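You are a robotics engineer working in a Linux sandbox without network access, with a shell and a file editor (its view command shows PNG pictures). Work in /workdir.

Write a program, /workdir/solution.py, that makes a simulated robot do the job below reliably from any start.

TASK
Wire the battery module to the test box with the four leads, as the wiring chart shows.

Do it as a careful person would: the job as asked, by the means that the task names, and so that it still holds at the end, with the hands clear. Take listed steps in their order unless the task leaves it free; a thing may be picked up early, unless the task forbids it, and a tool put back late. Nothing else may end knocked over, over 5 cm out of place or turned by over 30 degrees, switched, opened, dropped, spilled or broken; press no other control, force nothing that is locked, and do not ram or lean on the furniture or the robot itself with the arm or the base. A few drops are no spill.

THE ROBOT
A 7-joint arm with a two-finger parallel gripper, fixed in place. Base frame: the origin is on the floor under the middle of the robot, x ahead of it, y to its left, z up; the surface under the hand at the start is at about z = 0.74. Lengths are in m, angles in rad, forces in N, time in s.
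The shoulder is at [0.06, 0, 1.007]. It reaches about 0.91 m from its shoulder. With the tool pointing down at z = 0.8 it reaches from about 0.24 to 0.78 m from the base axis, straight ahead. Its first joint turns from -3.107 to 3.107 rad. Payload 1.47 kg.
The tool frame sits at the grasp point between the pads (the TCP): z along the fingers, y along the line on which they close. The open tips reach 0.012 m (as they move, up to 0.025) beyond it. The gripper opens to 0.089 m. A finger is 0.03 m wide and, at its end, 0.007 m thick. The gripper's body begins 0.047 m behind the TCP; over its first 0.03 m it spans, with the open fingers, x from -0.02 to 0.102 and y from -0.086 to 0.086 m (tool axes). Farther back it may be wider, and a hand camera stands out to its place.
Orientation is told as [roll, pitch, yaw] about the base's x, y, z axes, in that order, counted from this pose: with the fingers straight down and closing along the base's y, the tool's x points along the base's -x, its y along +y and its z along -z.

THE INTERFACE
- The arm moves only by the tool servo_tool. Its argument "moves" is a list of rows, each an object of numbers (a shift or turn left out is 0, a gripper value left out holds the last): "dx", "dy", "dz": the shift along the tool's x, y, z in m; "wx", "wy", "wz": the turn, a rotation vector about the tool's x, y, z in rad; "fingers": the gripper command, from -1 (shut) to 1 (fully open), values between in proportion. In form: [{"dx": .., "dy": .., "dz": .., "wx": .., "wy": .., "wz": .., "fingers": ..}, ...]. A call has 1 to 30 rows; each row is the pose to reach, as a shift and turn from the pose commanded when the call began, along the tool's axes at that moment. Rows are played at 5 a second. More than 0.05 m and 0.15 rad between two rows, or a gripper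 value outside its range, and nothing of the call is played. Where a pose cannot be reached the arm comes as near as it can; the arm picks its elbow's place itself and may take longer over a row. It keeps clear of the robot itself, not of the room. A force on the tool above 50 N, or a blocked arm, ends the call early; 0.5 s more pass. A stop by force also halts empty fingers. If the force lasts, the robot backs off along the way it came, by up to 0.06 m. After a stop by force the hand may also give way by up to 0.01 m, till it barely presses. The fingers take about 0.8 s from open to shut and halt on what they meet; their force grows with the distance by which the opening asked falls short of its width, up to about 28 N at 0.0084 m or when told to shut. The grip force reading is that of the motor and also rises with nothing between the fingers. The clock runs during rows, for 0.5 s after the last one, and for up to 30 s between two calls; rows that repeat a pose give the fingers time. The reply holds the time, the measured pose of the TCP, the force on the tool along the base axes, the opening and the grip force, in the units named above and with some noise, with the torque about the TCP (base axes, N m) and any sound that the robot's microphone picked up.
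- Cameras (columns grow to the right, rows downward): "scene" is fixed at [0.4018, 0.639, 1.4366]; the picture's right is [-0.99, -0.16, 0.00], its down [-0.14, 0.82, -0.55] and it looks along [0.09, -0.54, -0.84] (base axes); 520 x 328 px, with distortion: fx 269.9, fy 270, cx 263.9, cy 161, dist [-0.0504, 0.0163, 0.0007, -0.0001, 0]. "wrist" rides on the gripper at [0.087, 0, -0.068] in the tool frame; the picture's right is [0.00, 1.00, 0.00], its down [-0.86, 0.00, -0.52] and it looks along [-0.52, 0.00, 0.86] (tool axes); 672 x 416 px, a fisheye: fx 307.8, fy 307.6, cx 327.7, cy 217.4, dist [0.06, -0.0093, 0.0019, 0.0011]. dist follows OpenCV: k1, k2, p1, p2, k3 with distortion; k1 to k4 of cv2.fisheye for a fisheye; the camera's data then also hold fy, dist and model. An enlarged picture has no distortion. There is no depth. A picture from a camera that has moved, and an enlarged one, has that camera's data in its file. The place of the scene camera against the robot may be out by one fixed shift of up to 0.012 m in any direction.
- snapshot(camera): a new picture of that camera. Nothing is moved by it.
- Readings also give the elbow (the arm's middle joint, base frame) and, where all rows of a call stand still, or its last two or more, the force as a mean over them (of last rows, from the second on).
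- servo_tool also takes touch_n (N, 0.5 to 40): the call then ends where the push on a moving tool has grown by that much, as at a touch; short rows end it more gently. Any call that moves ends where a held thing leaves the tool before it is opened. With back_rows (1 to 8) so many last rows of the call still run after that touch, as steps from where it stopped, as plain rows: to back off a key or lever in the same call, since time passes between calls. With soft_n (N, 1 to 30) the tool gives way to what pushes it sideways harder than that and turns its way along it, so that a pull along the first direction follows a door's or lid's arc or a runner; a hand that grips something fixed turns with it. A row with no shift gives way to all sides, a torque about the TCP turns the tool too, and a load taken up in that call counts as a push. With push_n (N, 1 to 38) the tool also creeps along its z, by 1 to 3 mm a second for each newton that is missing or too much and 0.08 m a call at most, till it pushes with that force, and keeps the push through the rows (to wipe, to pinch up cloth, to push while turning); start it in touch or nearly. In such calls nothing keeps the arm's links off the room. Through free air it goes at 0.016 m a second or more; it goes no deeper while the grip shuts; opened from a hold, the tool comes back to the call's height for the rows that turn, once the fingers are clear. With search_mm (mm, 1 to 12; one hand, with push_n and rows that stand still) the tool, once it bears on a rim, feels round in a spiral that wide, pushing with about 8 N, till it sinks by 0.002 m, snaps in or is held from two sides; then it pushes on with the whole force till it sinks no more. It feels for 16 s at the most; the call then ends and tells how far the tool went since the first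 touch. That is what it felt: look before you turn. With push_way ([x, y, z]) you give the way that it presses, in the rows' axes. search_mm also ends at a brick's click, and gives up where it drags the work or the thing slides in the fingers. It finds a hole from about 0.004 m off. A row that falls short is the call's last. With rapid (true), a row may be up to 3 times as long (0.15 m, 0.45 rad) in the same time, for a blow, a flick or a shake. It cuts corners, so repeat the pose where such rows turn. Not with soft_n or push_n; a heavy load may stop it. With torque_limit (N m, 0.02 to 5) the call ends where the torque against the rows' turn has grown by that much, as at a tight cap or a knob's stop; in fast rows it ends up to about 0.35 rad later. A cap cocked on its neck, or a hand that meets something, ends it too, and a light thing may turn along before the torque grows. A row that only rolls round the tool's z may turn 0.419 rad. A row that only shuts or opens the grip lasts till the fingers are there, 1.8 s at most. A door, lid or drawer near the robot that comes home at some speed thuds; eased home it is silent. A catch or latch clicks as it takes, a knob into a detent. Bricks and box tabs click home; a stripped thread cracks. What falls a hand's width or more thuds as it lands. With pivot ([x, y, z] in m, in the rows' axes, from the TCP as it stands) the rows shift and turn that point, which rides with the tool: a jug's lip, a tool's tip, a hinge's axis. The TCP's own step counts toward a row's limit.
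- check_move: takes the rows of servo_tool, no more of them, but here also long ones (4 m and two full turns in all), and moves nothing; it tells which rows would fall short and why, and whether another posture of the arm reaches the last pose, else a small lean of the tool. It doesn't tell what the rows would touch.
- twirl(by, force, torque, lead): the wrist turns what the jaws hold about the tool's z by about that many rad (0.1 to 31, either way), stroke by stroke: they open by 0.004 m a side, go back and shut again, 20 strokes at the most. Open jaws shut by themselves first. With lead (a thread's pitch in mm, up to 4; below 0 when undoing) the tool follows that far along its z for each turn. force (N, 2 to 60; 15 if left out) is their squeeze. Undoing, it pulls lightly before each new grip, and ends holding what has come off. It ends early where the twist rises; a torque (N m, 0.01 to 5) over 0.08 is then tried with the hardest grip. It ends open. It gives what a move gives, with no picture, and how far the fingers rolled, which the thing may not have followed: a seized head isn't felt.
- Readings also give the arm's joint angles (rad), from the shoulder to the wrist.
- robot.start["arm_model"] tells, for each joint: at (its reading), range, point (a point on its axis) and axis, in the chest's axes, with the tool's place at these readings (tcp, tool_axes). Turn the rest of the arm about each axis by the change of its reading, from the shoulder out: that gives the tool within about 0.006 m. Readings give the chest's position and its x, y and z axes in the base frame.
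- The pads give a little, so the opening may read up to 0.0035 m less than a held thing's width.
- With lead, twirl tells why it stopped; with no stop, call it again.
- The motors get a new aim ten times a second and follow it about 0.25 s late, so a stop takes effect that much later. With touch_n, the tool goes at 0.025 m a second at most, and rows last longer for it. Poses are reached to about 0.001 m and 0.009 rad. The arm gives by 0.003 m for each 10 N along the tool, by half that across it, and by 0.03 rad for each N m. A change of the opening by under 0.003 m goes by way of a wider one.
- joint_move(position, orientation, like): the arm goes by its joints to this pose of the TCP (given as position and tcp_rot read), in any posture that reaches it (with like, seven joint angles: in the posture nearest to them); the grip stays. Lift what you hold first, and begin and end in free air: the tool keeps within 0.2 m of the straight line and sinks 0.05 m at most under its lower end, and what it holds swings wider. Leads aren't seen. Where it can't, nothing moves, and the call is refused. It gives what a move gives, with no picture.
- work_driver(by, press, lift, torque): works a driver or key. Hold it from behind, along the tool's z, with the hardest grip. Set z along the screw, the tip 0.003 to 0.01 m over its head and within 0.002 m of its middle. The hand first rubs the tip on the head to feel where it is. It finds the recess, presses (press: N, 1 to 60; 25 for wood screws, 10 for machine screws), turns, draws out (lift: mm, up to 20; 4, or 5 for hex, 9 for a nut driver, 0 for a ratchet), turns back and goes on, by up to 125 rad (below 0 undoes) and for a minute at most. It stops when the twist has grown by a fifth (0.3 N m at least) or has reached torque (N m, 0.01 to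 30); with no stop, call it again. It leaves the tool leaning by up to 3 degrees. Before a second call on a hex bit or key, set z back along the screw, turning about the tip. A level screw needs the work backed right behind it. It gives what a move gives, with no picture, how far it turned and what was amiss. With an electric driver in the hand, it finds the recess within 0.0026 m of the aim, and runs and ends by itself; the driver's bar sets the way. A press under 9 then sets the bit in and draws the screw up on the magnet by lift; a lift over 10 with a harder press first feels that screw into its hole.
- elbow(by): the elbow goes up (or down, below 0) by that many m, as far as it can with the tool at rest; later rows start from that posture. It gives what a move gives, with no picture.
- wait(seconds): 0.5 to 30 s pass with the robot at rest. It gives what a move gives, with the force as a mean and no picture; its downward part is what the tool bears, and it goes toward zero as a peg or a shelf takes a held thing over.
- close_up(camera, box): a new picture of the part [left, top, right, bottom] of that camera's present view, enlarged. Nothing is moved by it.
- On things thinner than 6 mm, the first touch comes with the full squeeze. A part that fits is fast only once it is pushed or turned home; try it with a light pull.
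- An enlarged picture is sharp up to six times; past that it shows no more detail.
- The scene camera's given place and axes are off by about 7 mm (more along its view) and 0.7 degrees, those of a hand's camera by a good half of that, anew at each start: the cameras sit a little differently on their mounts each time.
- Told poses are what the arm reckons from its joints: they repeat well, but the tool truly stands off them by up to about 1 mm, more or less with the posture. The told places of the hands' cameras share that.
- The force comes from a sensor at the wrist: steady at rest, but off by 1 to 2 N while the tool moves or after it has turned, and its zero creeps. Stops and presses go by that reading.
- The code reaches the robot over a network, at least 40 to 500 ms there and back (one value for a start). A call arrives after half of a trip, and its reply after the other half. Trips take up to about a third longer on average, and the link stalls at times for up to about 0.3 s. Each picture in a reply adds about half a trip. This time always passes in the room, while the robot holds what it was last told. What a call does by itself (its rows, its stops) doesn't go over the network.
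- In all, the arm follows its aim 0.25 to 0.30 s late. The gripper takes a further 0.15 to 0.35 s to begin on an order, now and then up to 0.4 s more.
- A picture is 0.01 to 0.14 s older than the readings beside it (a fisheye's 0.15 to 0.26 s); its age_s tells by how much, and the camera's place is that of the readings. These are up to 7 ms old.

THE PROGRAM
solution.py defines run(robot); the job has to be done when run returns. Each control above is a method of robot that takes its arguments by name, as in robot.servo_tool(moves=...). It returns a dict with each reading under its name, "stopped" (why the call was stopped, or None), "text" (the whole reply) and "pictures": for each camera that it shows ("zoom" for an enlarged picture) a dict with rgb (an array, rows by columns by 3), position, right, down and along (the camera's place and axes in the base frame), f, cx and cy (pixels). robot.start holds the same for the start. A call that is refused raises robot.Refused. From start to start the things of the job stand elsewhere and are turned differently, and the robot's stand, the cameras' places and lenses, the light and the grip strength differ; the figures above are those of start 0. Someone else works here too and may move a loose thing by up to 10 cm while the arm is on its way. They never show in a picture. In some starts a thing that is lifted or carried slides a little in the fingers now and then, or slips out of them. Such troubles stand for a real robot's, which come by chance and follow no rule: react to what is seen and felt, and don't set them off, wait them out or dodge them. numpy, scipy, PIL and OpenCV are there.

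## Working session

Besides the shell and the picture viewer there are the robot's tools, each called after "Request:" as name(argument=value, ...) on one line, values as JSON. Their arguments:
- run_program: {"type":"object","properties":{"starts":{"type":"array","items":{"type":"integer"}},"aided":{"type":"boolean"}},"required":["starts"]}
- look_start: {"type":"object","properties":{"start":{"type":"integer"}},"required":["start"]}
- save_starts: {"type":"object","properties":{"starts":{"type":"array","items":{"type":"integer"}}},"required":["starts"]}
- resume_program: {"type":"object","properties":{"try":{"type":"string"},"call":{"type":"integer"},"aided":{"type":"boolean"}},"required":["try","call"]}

Start 0 reads:
time_s: 0.0
position: [0.4733, 0.2099, 1.0972]
tcp_rot: [0.0, 0.0, 0.0]
force: [0.0, 0.0, 0.0]
wrist_torque: [0.0, 0.0, 0.0]
opening: 0.0888
grasp_force: 0.1
joint angles: [0.454, -0.047, 0.016, 1.721, 0.002, 1.466, -2.674]
elbow: [0.094, 0.018, 1.3017]
chest position: [0.0002, -0.0, 1.0069]
chest axes: [[1.0, 0.0004, 0.0], [-0.0004, 1.0, 0.0], [0.0, 0.0, 1.0]]
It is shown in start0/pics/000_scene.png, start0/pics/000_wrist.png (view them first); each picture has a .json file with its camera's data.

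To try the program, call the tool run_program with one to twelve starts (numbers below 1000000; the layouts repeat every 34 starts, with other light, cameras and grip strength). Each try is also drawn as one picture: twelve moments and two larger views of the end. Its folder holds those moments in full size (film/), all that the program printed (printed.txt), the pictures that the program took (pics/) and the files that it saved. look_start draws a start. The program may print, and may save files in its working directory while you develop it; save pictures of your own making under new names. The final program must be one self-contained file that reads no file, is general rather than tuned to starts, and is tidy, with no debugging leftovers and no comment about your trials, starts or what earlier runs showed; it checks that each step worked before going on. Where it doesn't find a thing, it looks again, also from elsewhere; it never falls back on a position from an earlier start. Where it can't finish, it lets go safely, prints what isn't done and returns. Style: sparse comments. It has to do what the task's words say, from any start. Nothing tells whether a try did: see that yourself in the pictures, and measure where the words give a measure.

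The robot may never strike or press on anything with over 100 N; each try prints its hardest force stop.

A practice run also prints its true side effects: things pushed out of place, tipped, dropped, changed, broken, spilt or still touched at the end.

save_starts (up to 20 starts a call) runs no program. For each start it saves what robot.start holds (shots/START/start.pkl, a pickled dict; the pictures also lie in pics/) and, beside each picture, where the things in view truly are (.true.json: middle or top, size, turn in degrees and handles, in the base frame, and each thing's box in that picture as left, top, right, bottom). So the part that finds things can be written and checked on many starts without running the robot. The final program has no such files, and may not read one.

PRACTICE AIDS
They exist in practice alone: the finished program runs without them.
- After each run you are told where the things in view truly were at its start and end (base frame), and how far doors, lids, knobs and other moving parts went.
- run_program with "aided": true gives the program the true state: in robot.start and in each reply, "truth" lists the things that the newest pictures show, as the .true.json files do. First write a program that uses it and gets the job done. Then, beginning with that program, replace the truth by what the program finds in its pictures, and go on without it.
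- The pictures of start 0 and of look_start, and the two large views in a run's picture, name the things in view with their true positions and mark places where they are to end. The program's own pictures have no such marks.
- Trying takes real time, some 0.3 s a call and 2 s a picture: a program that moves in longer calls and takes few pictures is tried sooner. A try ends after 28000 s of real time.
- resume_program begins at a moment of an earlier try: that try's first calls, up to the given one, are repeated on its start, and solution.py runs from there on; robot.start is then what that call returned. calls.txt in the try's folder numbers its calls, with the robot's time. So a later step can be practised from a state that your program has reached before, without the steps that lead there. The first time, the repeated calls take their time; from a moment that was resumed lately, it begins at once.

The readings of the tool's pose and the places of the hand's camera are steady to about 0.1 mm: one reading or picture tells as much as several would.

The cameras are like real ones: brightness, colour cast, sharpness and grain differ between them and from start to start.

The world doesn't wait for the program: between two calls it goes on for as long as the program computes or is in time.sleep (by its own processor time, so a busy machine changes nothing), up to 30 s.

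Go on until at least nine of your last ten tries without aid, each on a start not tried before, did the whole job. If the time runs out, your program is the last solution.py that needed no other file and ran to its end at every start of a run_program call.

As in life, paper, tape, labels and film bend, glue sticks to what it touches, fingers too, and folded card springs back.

```bash
cd /workdir; ls -laR . | head -50; cat start0/pics/*.json; nproc; free -g; python3 -V; pip list 2>/dev/null
```

```text
.:
total 16
drwxr-xr-x  4 agent agent 4096 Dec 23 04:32 .
drwxr-xr-x 22 root  root  4096 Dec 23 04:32 ..
drwxr-xr-x  2 agent agent 4096 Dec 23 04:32 pics
drwxr-xr-x  3 agent agent 4096 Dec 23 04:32 start0

./pics:
total 8
drwxr-xr-x 2 agent agent 4096 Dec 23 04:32 .
drwxr-xr-x 4 agent agent 4096 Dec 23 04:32 ..

./start0:
total 12
drwxr-xr-x 3 agent agent 4096 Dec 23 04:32 .
drwxr-xr-x 4 agent agent 4096 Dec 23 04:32 ..
drwxr-xr-x 2 agent agent 4096 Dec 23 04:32 pics

./start0/pics:
total 600
drwxr-xr-x 2 agent agent   4096 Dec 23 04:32 .
drwxr-xr-x 3 agent agent   4096 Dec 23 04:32 ..
-rw-r--r-- 1 agent agent    277 Jan  1  1970 000_scene.json
-rw-r--r-- 1 agent agent 237549 Jan  1  1970 000_scene.png
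-rw-r--r-- 1 agent agent    267 Jan  1  1970 000_wrist.json
-rw-r--r-- 1 agent agent 360023 Jan  1  1970 000_wrist.png
{"position": [0.4018, 0.639, 1.4366], "right": [-0.9868, -0.1621, 0.0], "down": [-0.1354, 0.8242, -0.5499], "along": [0.0891, -0.5427, -0.8352], "f": 269.9, "cx": 263.9, "cy": 161.0, "fy": 270.0, "dist": [-0.0504, 0.0163, 0.0007, -0.0001, 0], "model": "radial", "age_s": 0.091}{"position": [0.387, 0.2101, 1.166], "right": [0.0002, 1.0, 0.0003], "down": [0.8556, -0.0002, 0.5176], "along": [0.5176, 0.0001, -0.8556], "f": 307.8, "cx": 327.7, "cy": 217.4, "fy": 307.6, "dist": [0.06, -0.0093, 0.0019, 0.0011], "model": "fisheye", "age_s": 0.201}2
               total        used        free      shared  buff/cache   available
Mem:               3           0           3           0           0           3
Swap:              0           0           0
Python 3.13.15
```

View /workdir/start0/pics/000_scene.png

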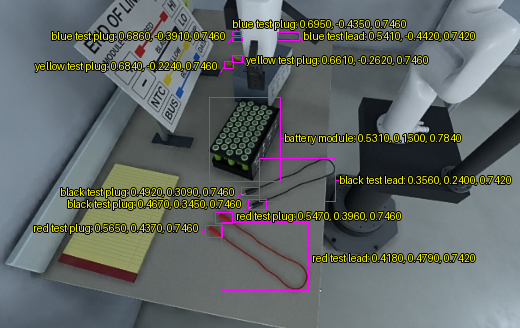

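View /workdir/start0/pics/000_wrist.png

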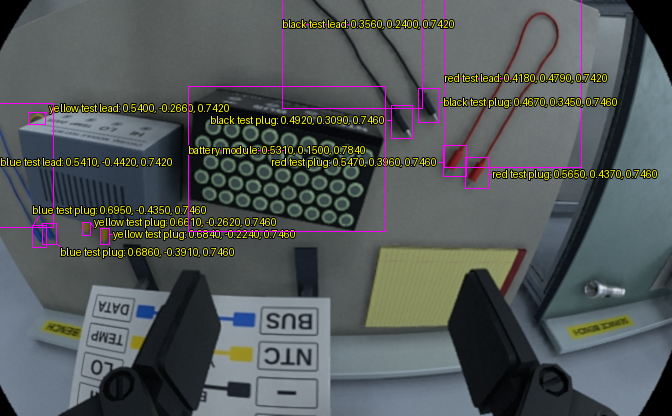

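Request:
save_starts(starts=[0,1,2,3,4,5,6,7,8,9,10,11,12,13,14,15,16,17,18,19])

```text
shots/0: start.pkl, pics/000_scene.true.json, pics/000_wrist.true.json
shots/1: start.pkl, pics/000_scene.true.json, pics/000_wrist.true.json
shots/2: start.pkl, pics/000_scene.true.json, pics/000_wrist.true.json
shots/3: start.pkl, pics/000_scene.true.json, pics/000_wrist.true.json
shots/4: start.pkl, pics/000_scene.true.json, pics/000_wrist.true.json
shots/5: start.pkl, pics/000_scene.true.json, pics/000_wrist.true.json
shots/6: start.pkl, pics/000_scene.true.json, pics/000_wrist.true.json
shots/7: start.pkl, pics/000_scene.true.json, pics/000_wrist.true.json
shots/8: start.pkl, pics/000_scene.true.json, pics/000_wrist.true.json
shots/9: start.pkl, pics/000_scene.true.json, pics/000_wrist.true.json
shots/10: start.pkl, pics/000_scene.true.json, pics/000_wrist.true.json
shots/11: start.pkl, pics/000_scene.true.json, pics/000_wrist.true.json
shots/12: start.pkl, pics/000_scene.true.json, pics/000_wrist.true.json
shots/13: start.pkl, pics/000_scene.true.json, pics/000_wrist.true.json
shots/14: start.pkl, pics/000_scene.true.json, pics/000_wrist.true.json
shots/15: start.pkl, pics/000_scene.true.json, pics/000_wrist.true.json
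shots/16: start.pkl, pics/000_scene.true.json, pics/000_wrist.true.json
shots/17: start.pkl, pics/000_scene.true.json, pics/000_wrist.true.json
shots/18: start.pkl, pics/000_scene.true.json, pics/000_wrist.true.json
shots/19: start.pkl, pics/000_scene.true.json, pics/000_wrist.true.json
```

Request:
look_start(start=1)

```text
time_s: 0.0
position: [0.4756, -0.004, 1.0366]
tcp_rot: [0.0, 0.0, -0.002]
force: [0.0, 0.0, 0.0]
wrist_torque: [0.0, 0.0, 0.0]
opening: 0.0888
grasp_force: 0.1
joint angles: [1.468, -0.717, -1.107, 2.025, -0.63, 1.504, -2.608]
elbow: [0.089, -0.179, 1.243]
chest position: [-0.0002, -0.0, 1.007]
chest axes: [[1.0, 0.0004, 0.0], [-0.0004, 1.0, 0.0], [0.0, 0.0, 1.0]]
pictures: runs/002_start1/pics/000_scene.png, runs/002_start1/pics/000_wrist.png
```

```bash
cd /workdir; cat shots/0/pics/*.true.json; echo; ls shots/0/pics; python3 -c "
import pickle
d=pickle.load(open('shots/0/start.pkl','rb'))
for k,v in d.items():
    if k=='pictures':
        for c,p in v.items(): print(c,{a:(b if a!='rgb' else b.shape) for a,b in p.items()})
    else: print(k,':',v)
"; python3 -c "import cv2,scipy,numpy;print(cv2.__version__,scipy.__version__,numpy.__version__)"; python3 -c "import matplotlib"; python3 -c "import torch"; python3 -c "import sklearn"; which gcc g++
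```

```text
{"time_s": 0.0, "things": [{"name": "red test lead", "centre": [0.418, 0.479, 0.742], "corners": [[0.314, 0.505, 0.742], [0.525, 0.407, 0.746], [0.543, 0.447, 0.746], [0.33, 0.538, 0.742]], "top_z": 0.746, "box": [221, 222, 308, 290]}, {"name": "red test plug", "centre": [0.565, 0.437, 0.746], "size": [0.013, 0.013, 0.054], "yaw": -114.0, "tilt": 90, "foot_top_z": [0.74, 0.753], "box": [205, 225, 222, 237]}, {"name": "red test plug", "centre": [0.547, 0.396, 0.746], "size": [0.013, 0.013, 0.054], "yaw": -114.0, "tilt": 90, "foot_top_z": [0.74, 0.753], "box": [215, 212, 232, 223]}, {"name": "black test lead", "centre": [0.356, 0.24, 0.742], "corners": [[0.257, 0.199, 0.742], [0.28, 0.163, 0.742], [0.472, 0.295, 0.746], [0.447, 0.331, 0.746]], "top_z": 0.746, "box": [259, 158, 335, 201]}, {"name": "black test plug", "centre": [0.467, 0.345, 0.746], "size": [0.013, 0.013, 0.054], "yaw": -55.0, "tilt": 90, "foot_top_z": [0.74, 0.753], "box": [248, 199, 266, 209]}, {"name": "black test plug", "centre": [0.492, 0.309, 0.746], "size": [0.013, 0.013, 0.054], "yaw": -55.0, "tilt": 90, "foot_top_z": [0.74, 0.753], "box": [241, 187, 259, 195]}, {"name": "yellow test lead", "centre": [0.54, -0.266, 0.742], "corners": [[0.441, -0.291, 0.742], [0.454, -0.33, 0.742], [0.662, -0.211, 0.746], [0.654, -0.207, 0.745]], "top_z": 0.746}, {"name": "yellow test plug", "centre": [0.684, -0.224, 0.746], "size": [0.013, 0.013, 0.054], "yaw": -120.0, "tilt": 90, "foot_top_z": [0.74, 0.753], "box": [224, 61, 233, 68]}, {"name": "yellow test plug", "centre": [0.661, -0.262, 0.746], "size": [0.013, 0.013, 0.054], "yaw": -120.0, "tilt": 90, "foot_top_z": [0.74, 0.753], "box": [232, 55, 242, 62]}, {"name": "blue test lead", "centre": [0.541, -0.442, 0.742], "corners": [[0.43, -0.442, 0.742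], [0.437, -0.479, 0.742], [0.67, -0.439, 0.746], [0.662, -0.396, 0.746]], "top_z": 0.746, "box": [277, 32, 299, 40]}, {"name": "blue test plug", "centre": [0.686, -0.391, 0.746], "size": [0.013, 0.013, 0.054], "yaw": -79.0, "tilt": 90, "foot_top_z": [0.74, 0.753], "box": [232, 37, 242, 41]}, {"name": "blue test plug", "centre": [0.695, -0.435, 0.746], "size": [0.013, 0.013, 0.054], "yaw": -79.0, "tilt": 90, "foot_top_z": [0.74, 0.753], "box": [232, 31, 241, 35]}, {"name": "battery module", "centre": [0.531, 0.15, 0.784], "size": [0.22, 0.13, 0.088], "yaw": -103.0, "tilt": 0, "foot_top_z": [0.74, 0.828], "box": [209, 97, 280, 181]}]}{"time_s": 0.0, "things": [{"name": "red test lead", "centre": [0.418, 0.479, 0.742], "corners": [[0.314, 0.505, 0.742], [0.525, 0.407, 0.746], [0.543, 0.447, 0.746], [0.33, 0.538, 0.742]], "top_z": 0.746, "box": [444, -9, 581, 167]}, {"name": "red test plug", "centre": [0.565, 0.437, 0.746], "size": [0.013, 0.013, 0.054], "yaw": -114.0, "tilt": 90, "foot_top_z": [0.74, 0.753], "box": [465, 157, 488, 188]}, {"name": "red test plug", "centre": [0.547, 0.396, 0.746], "size": [0.013, 0.013, 0.054], "yaw": -114.0, "tilt": 90, "foot_top_z": [0.74, 0.753], "box": [443, 145, 466, 176]}, {"name": "black test lead", "centre": [0.356, 0.24, 0.742], "corners": [[0.257, 0.199, 0.742], [0.28, 0.163, 0.742], [0.472, 0.295, 0.746], [0.447, 0.331, 0.746]], "top_z": 0.746, "box": [282, -59, 422, 108]}, {"name": "black test plug", "centre": [0.467, 0.345, 0.746], "size": [0.013, 0.013, 0.054], "yaw": -55.0, "tilt": 90, "foot_top_z": [0.74, 0.753], "box": [418, 88, 439, 122]}, {"name": "black test plug", "centre": [0.492, 0.309, 0.746], "size": [0.013, 0.013, 0.054], "yaw": -55.0, "tilt": 90, "foot_top_z": [0.74, 0.753], "box": [391, 105, 412, 138]}, {"name": "yellow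 test lead", "centre": [0.54, -0.266, 0.742], "corners": [[0.441, -0.291, 0.742], [0.454, -0.33, 0.742], [0.662, -0.211, 0.746], [0.654, -0.207, 0.745]], "top_z": 0.746, "box": [28, 112, 45, 124]}, {"name": "yellow test plug", "centre": [0.684, -0.224, 0.746], "size": [0.013, 0.013, 0.054], "yaw": -120.0, "tilt": 90, "foot_top_z": [0.74, 0.753], "box": [100, 228, 109, 244]}, {"name": "yellow test plug", "centre": [0.661, -0.262, 0.746], "size": [0.013, 0.013, 0.054], "yaw": -120.0, "tilt": 90, "foot_top_z": [0.74, 0.753], "box": [82, 222, 90, 235]}, {"name": "blue test lead", "centre": [0.541, -0.442, 0.742], "corners": [[0.43, -0.442, 0.742], [0.437, -0.479, 0.742], [0.67, -0.439, 0.746], [0.662, -0.396, 0.746]], "top_z": 0.746, "box": [-21, 103, 53, 227]}, {"name": "blue test plug", "centre": [0.686, -0.391, 0.746], "size": [0.013, 0.013, 0.054], "yaw": -79.0, "tilt": 90, "foot_top_z": [0.74, 0.753], "box": [42, 223, 56, 244]}, {"name": "blue test plug", "centre": [0.695, -0.435, 0.746], "size": [0.013, 0.013, 0.054], "yaw": -79.0, "tilt": 90, "foot_top_z": [0.74, 0.753], "box": [32, 225, 46, 247]}, {"name": "battery module", "centre": [0.531, 0.15, 0.784], "size": [0.22, 0.13, 0.088], "yaw": -103.0, "tilt": 0, "foot_top_z": [0.74, 0.828], "box": [188, 86, 385, 231]}]}
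000_scene.json
000_scene.png
000_scene.true.json
000_wrist.json
000_wrist.png
000_wrist.true.json
stopped : None
text : time_s: 0.0
position: [0.4733, 0.2099, 1.0972]
tcp_rot: [0.0, 0.0, 0.0]
force: [0.0, 0.0, 0.0]
wrist_torque: [0.0, 0.0, 0.0]
opening: 0.0888
grasp_force: 0.1
joint angles: [0.454, -0.047, 0.016, 1.721, 0.002, 1.466, -2.674]
elbow: [0.094, 0.018, 1.3017]
chest position: [0.0002, -0.0, 1.0069]
chest axes: [[1.0, 0.0004, 0.0], [-0.0004, 1.0, 0.0], [0.0, 0.0, 1.0]]
time_s : 0.0
position : [0.4733, 0.2099, 1.0972]
tcp_rot : [0.0, 0.0, 0.0]
force : [0.0, 0.0, 0.0]
wrist_torque : [0.0, 0.0, 0.0]
opening : 0.0888
grasp_force : 0.1
joint angles : [0.454, -0.047, 0.016, 1.721, 0.002, 1.466, -2.674]
elbow : [0.094, 0.018, 1.3017]
chest position : [0.0002, -0.0, 1.0069]
chest axes : [[1.0, 0.0004, 0.0], [-0.0004, 1.0, 0.0], [0.0, 0.0, 1.0]]
scene {'position': array([0.4018, 0.639 , 1.4366]), 'right': array([-0.9868, -0.1621,  0.    ]), 'down': array([-0.1354,  0.8242, -0.5499]), 'along': array([ 0.0891, -0.5427, -0.8352]), 'f': 269.9, 'cx': 263.9, 'cy': 161.0, 'fy': 270.0, 'dist': array([-0.0504,  0.0163,  0.0007, -0.0001,  0.    ]), 'model': 'radial', 'age_s': 0.091, 'rgb': (328, 520, 3)}
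wrist {'position': array([0.387 , 0.2101, 1.166 ]), 'right': array([2.e-04, 1.e+00, 3.e-04]), 'down': array([ 8.556e-01, -2.000e-04,  5.176e-01]), 'along': array([ 5.176e-01,  1.000e-04, -8.556e-01]), 'f': 307.8, 'cx': 327.7, 'cy': 217.4, 'fy': 307.6, 'dist': array([ 0.06  , -0.0093,  0.0019,  0.0011]), 'model': 'fisheye', 'age_s': 0.201, 'rgb': (416, 672, 3)}
arm_model : {'at': [0.45309, -0.0473, 0.01588, 1.72142, 0.00105, 1.46677, -2.67297], 'range': [[-3.05433, 3.05433], [-2.02458, 2.05949], [-3.05433, 3.05433], [-0.05236, 3.15905], [-3.05433, 3.05433], [-1.65806, 3.10669], [-3.05433, 3.05433]], 'point': [[0.06, 0.0, 0.0], [0.06, 0.0, 0.0], [0.0475, -0.0061, 0.2927], [0.0943, 0.0176, 0.2952], [0.4053, 0.1752, 0.3369], [0.4053, 0.1752, 0.3369], [0.4732, 0.2096, 0.24]], 'axis': [[0.0, 0.0, 1.0], [-0.4377, 0.8991, 0.0], [-0.0426, -0.0207, 0.9989], [-0.452, 0.892, -0.0008], [0.8873, 0.4495, -0.1031], [-0.4519, 0.8921, 0.0002], [0.0006, 0.0006, -1.0]], 'slides': [False, False, False, False, False, False, False], 'tcp': [0.4733, 0.2097, 0.0902], 'tool_axes': [[-1.0, -0.0003, -0.0006], [-0.0003, 1.0, 0.0006], [0.0006, 0.0006, -1.0]]}
4.12.0 1.16.1 2.3.5Traceback (most recent call last):
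  File "<string>", line 1, in <module>
    import matplotlib
ModuleNotFoundError: No module named 'matplotlib'
Traceback (most recent call last):
  File "<string>", line 1, in <module>
    import torch
ModuleNotFoundError: No module named 'torch'
Traceback (most recent call last):
  File "<string>", line 1, in <module>
    import sklearn
ModuleNotFoundError: No module named 'sklearn'
which: no gcc in (/usr/local/sbin:/usr/local/bin:/usr/sbin:/usr/bin:/sbin:/bin)
which: no g++ in (/usr/local/sbin:/usr/local/bin:/usr/sbin:/usr/bin:/sbin:/bin)
```

View /workdir/runs/002_start1/pics/000_scene.png

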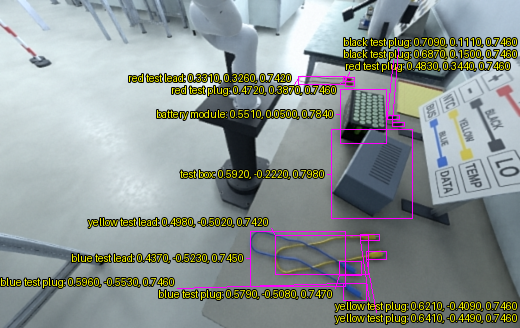

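View /workdir/runs/002_start1/pics/000_wrist.png

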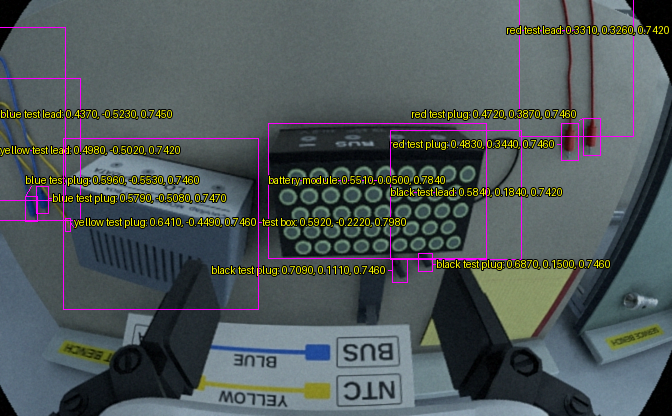

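Request:
save_starts(starts=[20,21,22,23,24,25,26,27,28,29,30,31,32,33])

```text
shots/20: start.pkl, pics/000_scene.true.json, pics/000_wrist.true.json
shots/21: start.pkl, pics/000_scene.true.json, pics/000_wrist.true.json
shots/22: start.pkl, pics/000_scene.true.json, pics/000_wrist.true.json
shots/23: start.pkl, pics/000_scene.true.json, pics/000_wrist.true.json
shots/24: start.pkl, pics/000_scene.true.json, pics/000_wrist.true.json
shots/25: start.pkl, pics/000_scene.true.json, pics/000_wrist.true.json
shots/26: start.pkl, pics/000_scene.true.json, pics/000_wrist.true.json
shots/27: start.pkl, pics/000_scene.true.json, pics/000_wrist.true.json
shots/28: start.pkl, pics/000_scene.true.json, pics/000_wrist.true.json
shots/29: start.pkl, pics/000_scene.true.json, pics/000_wrist.true.json
shots/30: start.pkl, pics/000_scene.true.json, pics/000_wrist.true.json
shots/31: start.pkl, pics/000_scene.true.json, pics/000_wrist.true.json
shots/32: start.pkl, pics/000_scene.true.json, pics/000_wrist.true.json
shots/33: start.pkl, pics/000_scene.true.json, pics/000_wrist.true.json
```

```bash
cd /workdir; mkdir -p dev/img; cat > dev/mont.py <<'E'
import pickle,numpy as np,cv2
def load(s): return pickle.load(open(f'/workdir/shots/{s}/start.pkl','rb'))
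for g in range(0,34,6):
    rows=[]
    for s in range(g,min(g+6,34)):
        d=load(s)
        a=d['pictures']['scene']['rgb'];b=d['pictures']['wrist']['rgb']
        a=cv2.resize(a,(int(a.shape[1]*416/a.shape[0]),416),interpolation=cv2.INTER_CUBIC)
        im=np.zeros((416,1000,3),np.uint8)
        t=np.hstack([a,b]); t=cv2.resize(t,(1000,int(t.shape[0]*1000/t.shape[1])),interpolation=cv2.INTER_AREA)
        im=np.zeros((320,1000,3),np.uint8); im[:t.shape[0]]=t[:320]
        cv2.putText(im,str(s),(5,25),0,1,(255,255,0),2)
        rows.append(im)
    while len(rows)<6: rows.append(rows[0]*0)
    m=np.hstack([np.vstack(rows[:3]),np.vstack(rows[3:])])
    cv2.imwrite(f'dev/img/m{g}.png',m[...,::-1])
E
python3 dev/mont.py
python3 - <<'E'
import json,pickle,numpy as np
for s in range(34):
    d=pickle.load(open(f'/workdir/shots/{s}/start.pkl','rb'))
    th={}
    for c in('scene','wrist'):
        for t in json.load(open(f'/workdir/shots/{s}/pics/000_{c}.true.json'))['things']:
            th[(t['name'],tuple(t['centre']))]=t
    p=d['pictures']
    print(s,d['position'],d['tcp_rot'],'chest',d['chest position'],'scene',p['scene']['position'],p['scene']['rgb'].shape,p['scene']['f'],p['wrist']['rgb'].shape,p['wrist']['f'],p['wrist']['model'])
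    print('    ',[ (t['name'],t['centre'],t['size'],t['yaw']) for t in th.values() if 'plug' not in t['name'] and 'lead' not in t['name']])
E
```

```text
0 [0.4733, 0.2099, 1.0972] [0.0, 0.0, 0.0] chest [0.0002, -0.0, 1.0069] scene [0.4018 0.639  1.4366] (328, 520, 3) 269.9 (416, 672, 3) 307.8 fisheye
     [('battery module', [0.531, 0.15, 0.784], [0.22, 0.13, 0.088], -103.0)]
1 [0.4756, -0.004, 1.0366] [0.0, 0.0, -0.002] chest [-0.0002, -0.0, 1.007] scene [ 0.3955 -0.639   1.2772] (328, 520, 3) 187.4 (416, 672, 3) 307.8 fisheye
     [('battery module', [0.551, 0.05, 0.784], [0.22, 0.13, 0.088], -88.0), ('test box', [0.592, -0.222, 0.798], [0.22, 0.13, 0.115], -105.0)]
2 [0.4224, -0.0704, 1.0809] [0.0, 0.0, 0.002] chest [-0.0001, 0.0002, 1.007] scene [ 0.4109 -0.6383  1.2811] (328, 520, 3) 238.7 (416, 672, 3) 307.8 fisheye
     [('battery module', [0.556, 0.068, 0.784], [0.22, 0.13, 0.088], -92.0), ('test box', [0.598, -0.203, 0.798], [0.22, 0.13, 0.115], -125.0)]
3 [0.4273, -0.3204, 1.0521] [0.0, -0.002, 0.002] chest [0.0, -0.0001, 1.007] scene [ 0.0567 -0.4911  1.4366] (328, 520, 3) 225.7 (416, 672, 3) 307.8 fisheye
     [('test box', [0.51, -0.116, 0.798], [0.22, 0.13, 0.115], -77.0)]
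4 [0.3467, -0.1928, 1.109] [0.0, -0.002, -0.001] chest [0.0001, -0.0001, 1.0069] scene [ 0.065  -0.4942  1.2858] (328, 520, 3) 255.9 (416, 672, 3) 307.8 fisheye
     [('test box', [0.617, -0.104, 0.798], [0.22, 0.13, 0.115], -88.0)]
5 [0.3621, 0.1497, 1.0362] [-0.002, 0.0, 0.002] chest [0.0001, 0.0001, 1.007] scene [ 0.2299 -0.639   1.4397] (328, 520, 3) 234.9 (416, 672, 3) 307.8 fisheye
     [('battery module', [0.599, 0.126, 0.784], [0.22, 0.13, 0.088], -78.0), ('test box', [0.624, -0.126, 0.798], [0.22, 0.13, 0.115], -93.0)]
6 [0.4317, -0.3145, 1.0413] [-0.002, 0.0, 0.003] chest [-0.0, -0.0, 1.0072] scene [ 0.0619 -0.6433  1.4386] (328, 520, 3) 250.2 (416, 672, 3) 307.8 fisheye
     []
7 [0.4231, -0.1659, 1.056] [0.0, 0.0, 0.002] chest [-0.0, 0.0001, 1.0071] scene [ 0.0513 -0.6391  1.4365] (328, 520, 3) 222.8 (416, 672, 3) 307.8 fisheye
     [('test box', [0.57, -0.162, 0.798], [0.22, 0.13, 0.115], -89.0), ('battery module', [0.583, 0.106, 0.784], [0.22, 0.13, 0.088], -82.0)]
8 [0.4894, -0.0012, 1.0381] [0.0, -0.001, 0.0] chest [-0.0001, 0.0, 1.0069] scene [ 0.0602 -0.4898  1.2793] (328, 520, 3) 244.7 (416, 672, 3) 307.8 fisheye
     [('battery module', [0.511, 0.009, 0.784], [0.22, 0.13, 0.088], -70.0), ('test box', [0.569, -0.28, 0.798], [0.22, 0.13, 0.115], -113.0)]
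9 [0.3909, 0.0225, 1.0793] [-0.002, 0.002, 0.0] chest [-0.0, -0.0, 1.0071] scene [0.232  0.6401 1.2806] (328, 520, 3) 246.4 (416, 672, 3) 307.8 fisheye
     [('test box', [0.604, -0.118, 0.798], [0.22, 0.13, 0.115], -74.0), ('battery module', [0.605, 0.135, 0.784], [0.22, 0.13, 0.088], -90.0)]
10 [0.4171, -0.1161, 1.1422] [0.002, 0.0, 0.0] chest [-0.0001, -0.0, 1.0071] scene [0.0571 0.6346 1.2826] (328, 520, 3) 223.9 (416, 672, 3) 307.8 fisheye
     [('test box', [0.662, -0.14, 0.798], [0.22, 0.13, 0.115], -97.0)]
11 [0.2856, -0.2571, 1.0601] [-0.006, 0.002, 0.004] chest [-0.0, -0.0, 1.007] scene [ 0.3989 -0.492   1.435 ] (328, 520, 3) 251.4 (416, 672, 3) 307.8 fisheye
     [('test box', [0.565, -0.165, 0.798], [0.22, 0.13, 0.115], -107.0)]
12 [0.4311, -0.2488, 1.0575] [0.0, 0.0, 0.002] chest [-0.0001, -0.0002, 1.007] scene [ 0.2198 -0.634   1.4412] (328, 520, 3) 227.4 (416, 672, 3) 307.8 fisheye
     [('test box', [0.661, -0.063, 0.798], [0.22, 0.13, 0.115], -100.0)]
13 [0.3639, 0.1451, 1.0815] [0.0, 0.0, 0.0] chest [-0.0, 0.0, 1.007] scene [0.3995 0.6381 1.4372] (328, 520, 3) 265.6 (416, 672, 3) 307.8 fisheye
     []
14 [0.4181, 0.1205, 1.0487] [0.0, 0.0, -0.001] chest [0.0, -0.0, 1.007] scene [0.0542 0.634  1.282 ] (328, 520, 3) 236.2 (416, 672, 3) 307.8 fisheye
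     [('battery module', [0.629, 0.208, 0.784], [0.22, 0.13, 0.088], -82.0), ('test box', [0.695, -0.072, 0.798], [0.22, 0.13, 0.115], -97.0)]
15 [0.4008, -0.1504, 1.0455] [0.0, -0.002, 0.0] chest [0.0, -0.0001, 1.0068] scene [ 0.0534 -0.4878  1.4377] (328, 520, 3) 263.4 (416, 672, 3) 307.8 fisheye
     [('test box', [0.586, -0.157, 0.798], [0.22, 0.13, 0.115], -117.0), ('battery module', [0.536, 0.122, 0.784], [0.22, 0.13, 0.088], -82.0)]
16 [0.3694, -0.1332, 1.076] [0.0, -0.002, 0.0] chest [0.0001, 0.0001, 1.0068] scene [ 0.3963 -0.6411  1.4358] (328, 520, 3) 236.7 (416, 672, 3) 307.8 fisheye
     [('test box', [0.613, -0.2, 0.798], [0.22, 0.13, 0.115], -111.0), ('battery module', [0.53, 0.082, 0.784], [0.22, 0.13, 0.088], -75.0)]
17 [0.3525, 0.3271, 1.1388] [0.002, 0.0, 0.002] chest [-0.0001, -0.0, 1.0069] scene [0.3961 0.641  1.4358] (328, 520, 3) 276.2 (416, 672, 3) 307.8 fisheye
     [('battery module', [0.534, 0.208, 0.784], [0.22, 0.13, 0.088], -77.0)]
18 [0.3819, 0.1002, 1.1355] [0.002, 0.003, -0.002] chest [0.0001, 0.0001, 1.0071] scene [0.3948 0.6354 1.2804] (328, 520, 3) 216.1 (416, 672, 3) 307.8 fisheye
     []
19 [0.3479, -0.1899, 1.1128] [0.0, 0.0, 0.0] chest [0.0001, -0.0001, 1.0071] scene [0.4013 0.4917 1.4351] (328, 520, 3) 185.3 (416, 672, 3) 307.8 fisheye
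     [('test box', [0.566, -0.066, 0.798], [0.22, 0.13, 0.115], -83.0)]
20 [0.4189, -0.1009, 1.1198] [0.0, 0.0, 0.002] chest [0.0, 0.0, 1.007] scene [0.2328 0.4902 1.2813] (328, 520, 3) 241.4 (416, 672, 3) 307.8 fisheye
     [('test box', [0.623, -0.228, 0.798], [0.22, 0.13, 0.115], -104.0), ('battery module', [0.592, 0.041, 0.784], [0.22, 0.13, 0.088], -82.0)]
21 [0.3909, -0.1981, 1.1182] [0.0, 0.0, 0.0] chest [-0.0, -0.0002, 1.007] scene [ 0.2317 -0.4882  1.282 ] (328, 520, 3) 281.6 (416, 672, 3) 307.8 fisheye
     [('test box', [0.678, -0.144, 0.798], [0.22, 0.13, 0.115], -92.0)]
22 [0.4017, -0.0366, 1.0591] [-0.002, 0.002, -0.004] chest [0.0001, 0.0001, 1.0068] scene [0.0589 0.4868 1.2811] (328, 520, 3) 273.2 (416, 672, 3) 307.8 fisheye
     [('battery module', [0.705, -0.003, 0.784], [0.22, 0.13, 0.088], -76.0)]
23 [0.2556, -0.3924, 1.0465] [0.0, 0.0, 0.001] chest [-0.0001, 0.0001, 1.0071] scene [0.4038 0.6343 1.2814] (328, 520, 3) 249.3 (416, 672, 3) 307.8 fisheye
     []
24 [0.3913, 0.1911, 1.1326] [0.0, -0.002, 0.002] chest [0.0, -0.0, 1.007] scene [0.0592 0.6347 1.284 ] (328, 520, 3) 266.5 (416, 672, 3) 307.8 fisheye
     []
25 [0.3786, 0.1002, 1.145] [0.0, 0.0, 0.0] chest [-0.0, 0.0, 1.0071] scene [ 0.064  -0.6401  1.2828] (328, 520, 3) 242.5 (416, 672, 3) 307.8 fisheye
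     []
26 [0.4602, 0.0434, 1.0522] [0.0, 0.0, 0.0] chest [-0.0001, -0.0001, 1.0071] scene [0.0638 0.6408 1.282 ] (328, 520, 3) 273.6 (416, 672, 3) 307.8 fisheye
     [('test box', [0.728, -0.098, 0.798], [0.22, 0.13, 0.115], -110.0), ('battery module', [0.726, 0.204, 0.784], [0.22, 0.13, 0.088], -70.0)]
27 [0.3889, -0.2513, 1.1311] [0.0, 0.0, 0.0] chest [-0.0001, -0.0, 1.0071] scene [ 0.062  -0.6434  1.4387] (328, 520, 3) 271.7 (416, 672, 3) 307.8 fisheye
     [('test box', [0.543, -0.153, 0.798], [0.22, 0.13, 0.115], -93.0)]
28 [0.4423, -0.2346, 1.0458] [-0.002, 0.0, 0.002] chest [-0.0001, 0.0, 1.0072] scene [ 0.0534 -0.4913  1.4355] (328, 520, 3) 233.3 (416, 672, 3) 307.8 fisheye
     [('test box', [0.606, -0.202, 0.798], [0.22, 0.13, 0.115], -99.0), ('battery module', [0.625, 0.044, 0.784], [0.22, 0.13, 0.088], -89.0)]
29 [0.4623, -0.22, 1.0795] [0.0, 0.0, 0.002] chest [0.0, 0.0002, 1.007] scene [ 0.0575 -0.4888  1.2785] (328, 520, 3) 211.3 (416, 672, 3) 307.8 fisheye
     [('test box', [0.61, -0.237, 0.798], [0.22, 0.13, 0.115], -106.0), ('battery module', [0.522, 0.031, 0.784], [0.22, 0.13, 0.088], -55.0)]
30 [0.4558, -0.0198, 1.1163] [0.0, 0.0, 0.002] chest [0.0, 0.0002, 1.0071] scene [ 0.3985 -0.4913  1.4353] (328, 520, 3) 193.7 (416, 672, 3) 307.8 fisheye
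     [('battery module', [0.613, 0.047, 0.784], [0.22, 0.13, 0.088], -76.0), ('test box', [0.599, -0.214, 0.798], [0.22, 0.13, 0.115], -80.0)]
31 [0.3768, -0.108, 1.1372] [0.0, -0.002, 0.0] chest [-0.0, -0.0, 1.007] scene [ 0.0576 -0.4889  1.4383] (328, 520, 3) 280.3 (416, 672, 3) 307.8 fisheye
     [('test box', [0.611, -0.13, 0.798], [0.22, 0.13, 0.115], -91.0)]
32 [0.3825, 0.0294, 1.092] [0.0, 0.0, 0.0] chest [-0.0, -0.0001, 1.0069] scene [0.058  0.6368 1.4404] (328, 520, 3) 277.8 (416, 672, 3) 307.8 fisheye
     [('test box', [0.675, -0.07, 0.798], [0.22, 0.13, 0.115], -75.0), ('battery module', [0.652, 0.183, 0.784], [0.22, 0.13, 0.088], -89.0)]
33 [0.534, 0.0146, 1.036] [0.0, 0.0, 0.0] chest [-0.0001, -0.0001, 1.007] scene [0.2285 0.6403 1.4379] (328, 520, 3) 275.1 (416, 672, 3) 307.8 fisheye
     [('battery module', [0.542, 0.142, 0.784], [0.22, 0.13, 0.088], -72.0), ('test box', [0.609, -0.136, 0.798], [0.22, 0.13, 0.115], -109.0)]
```

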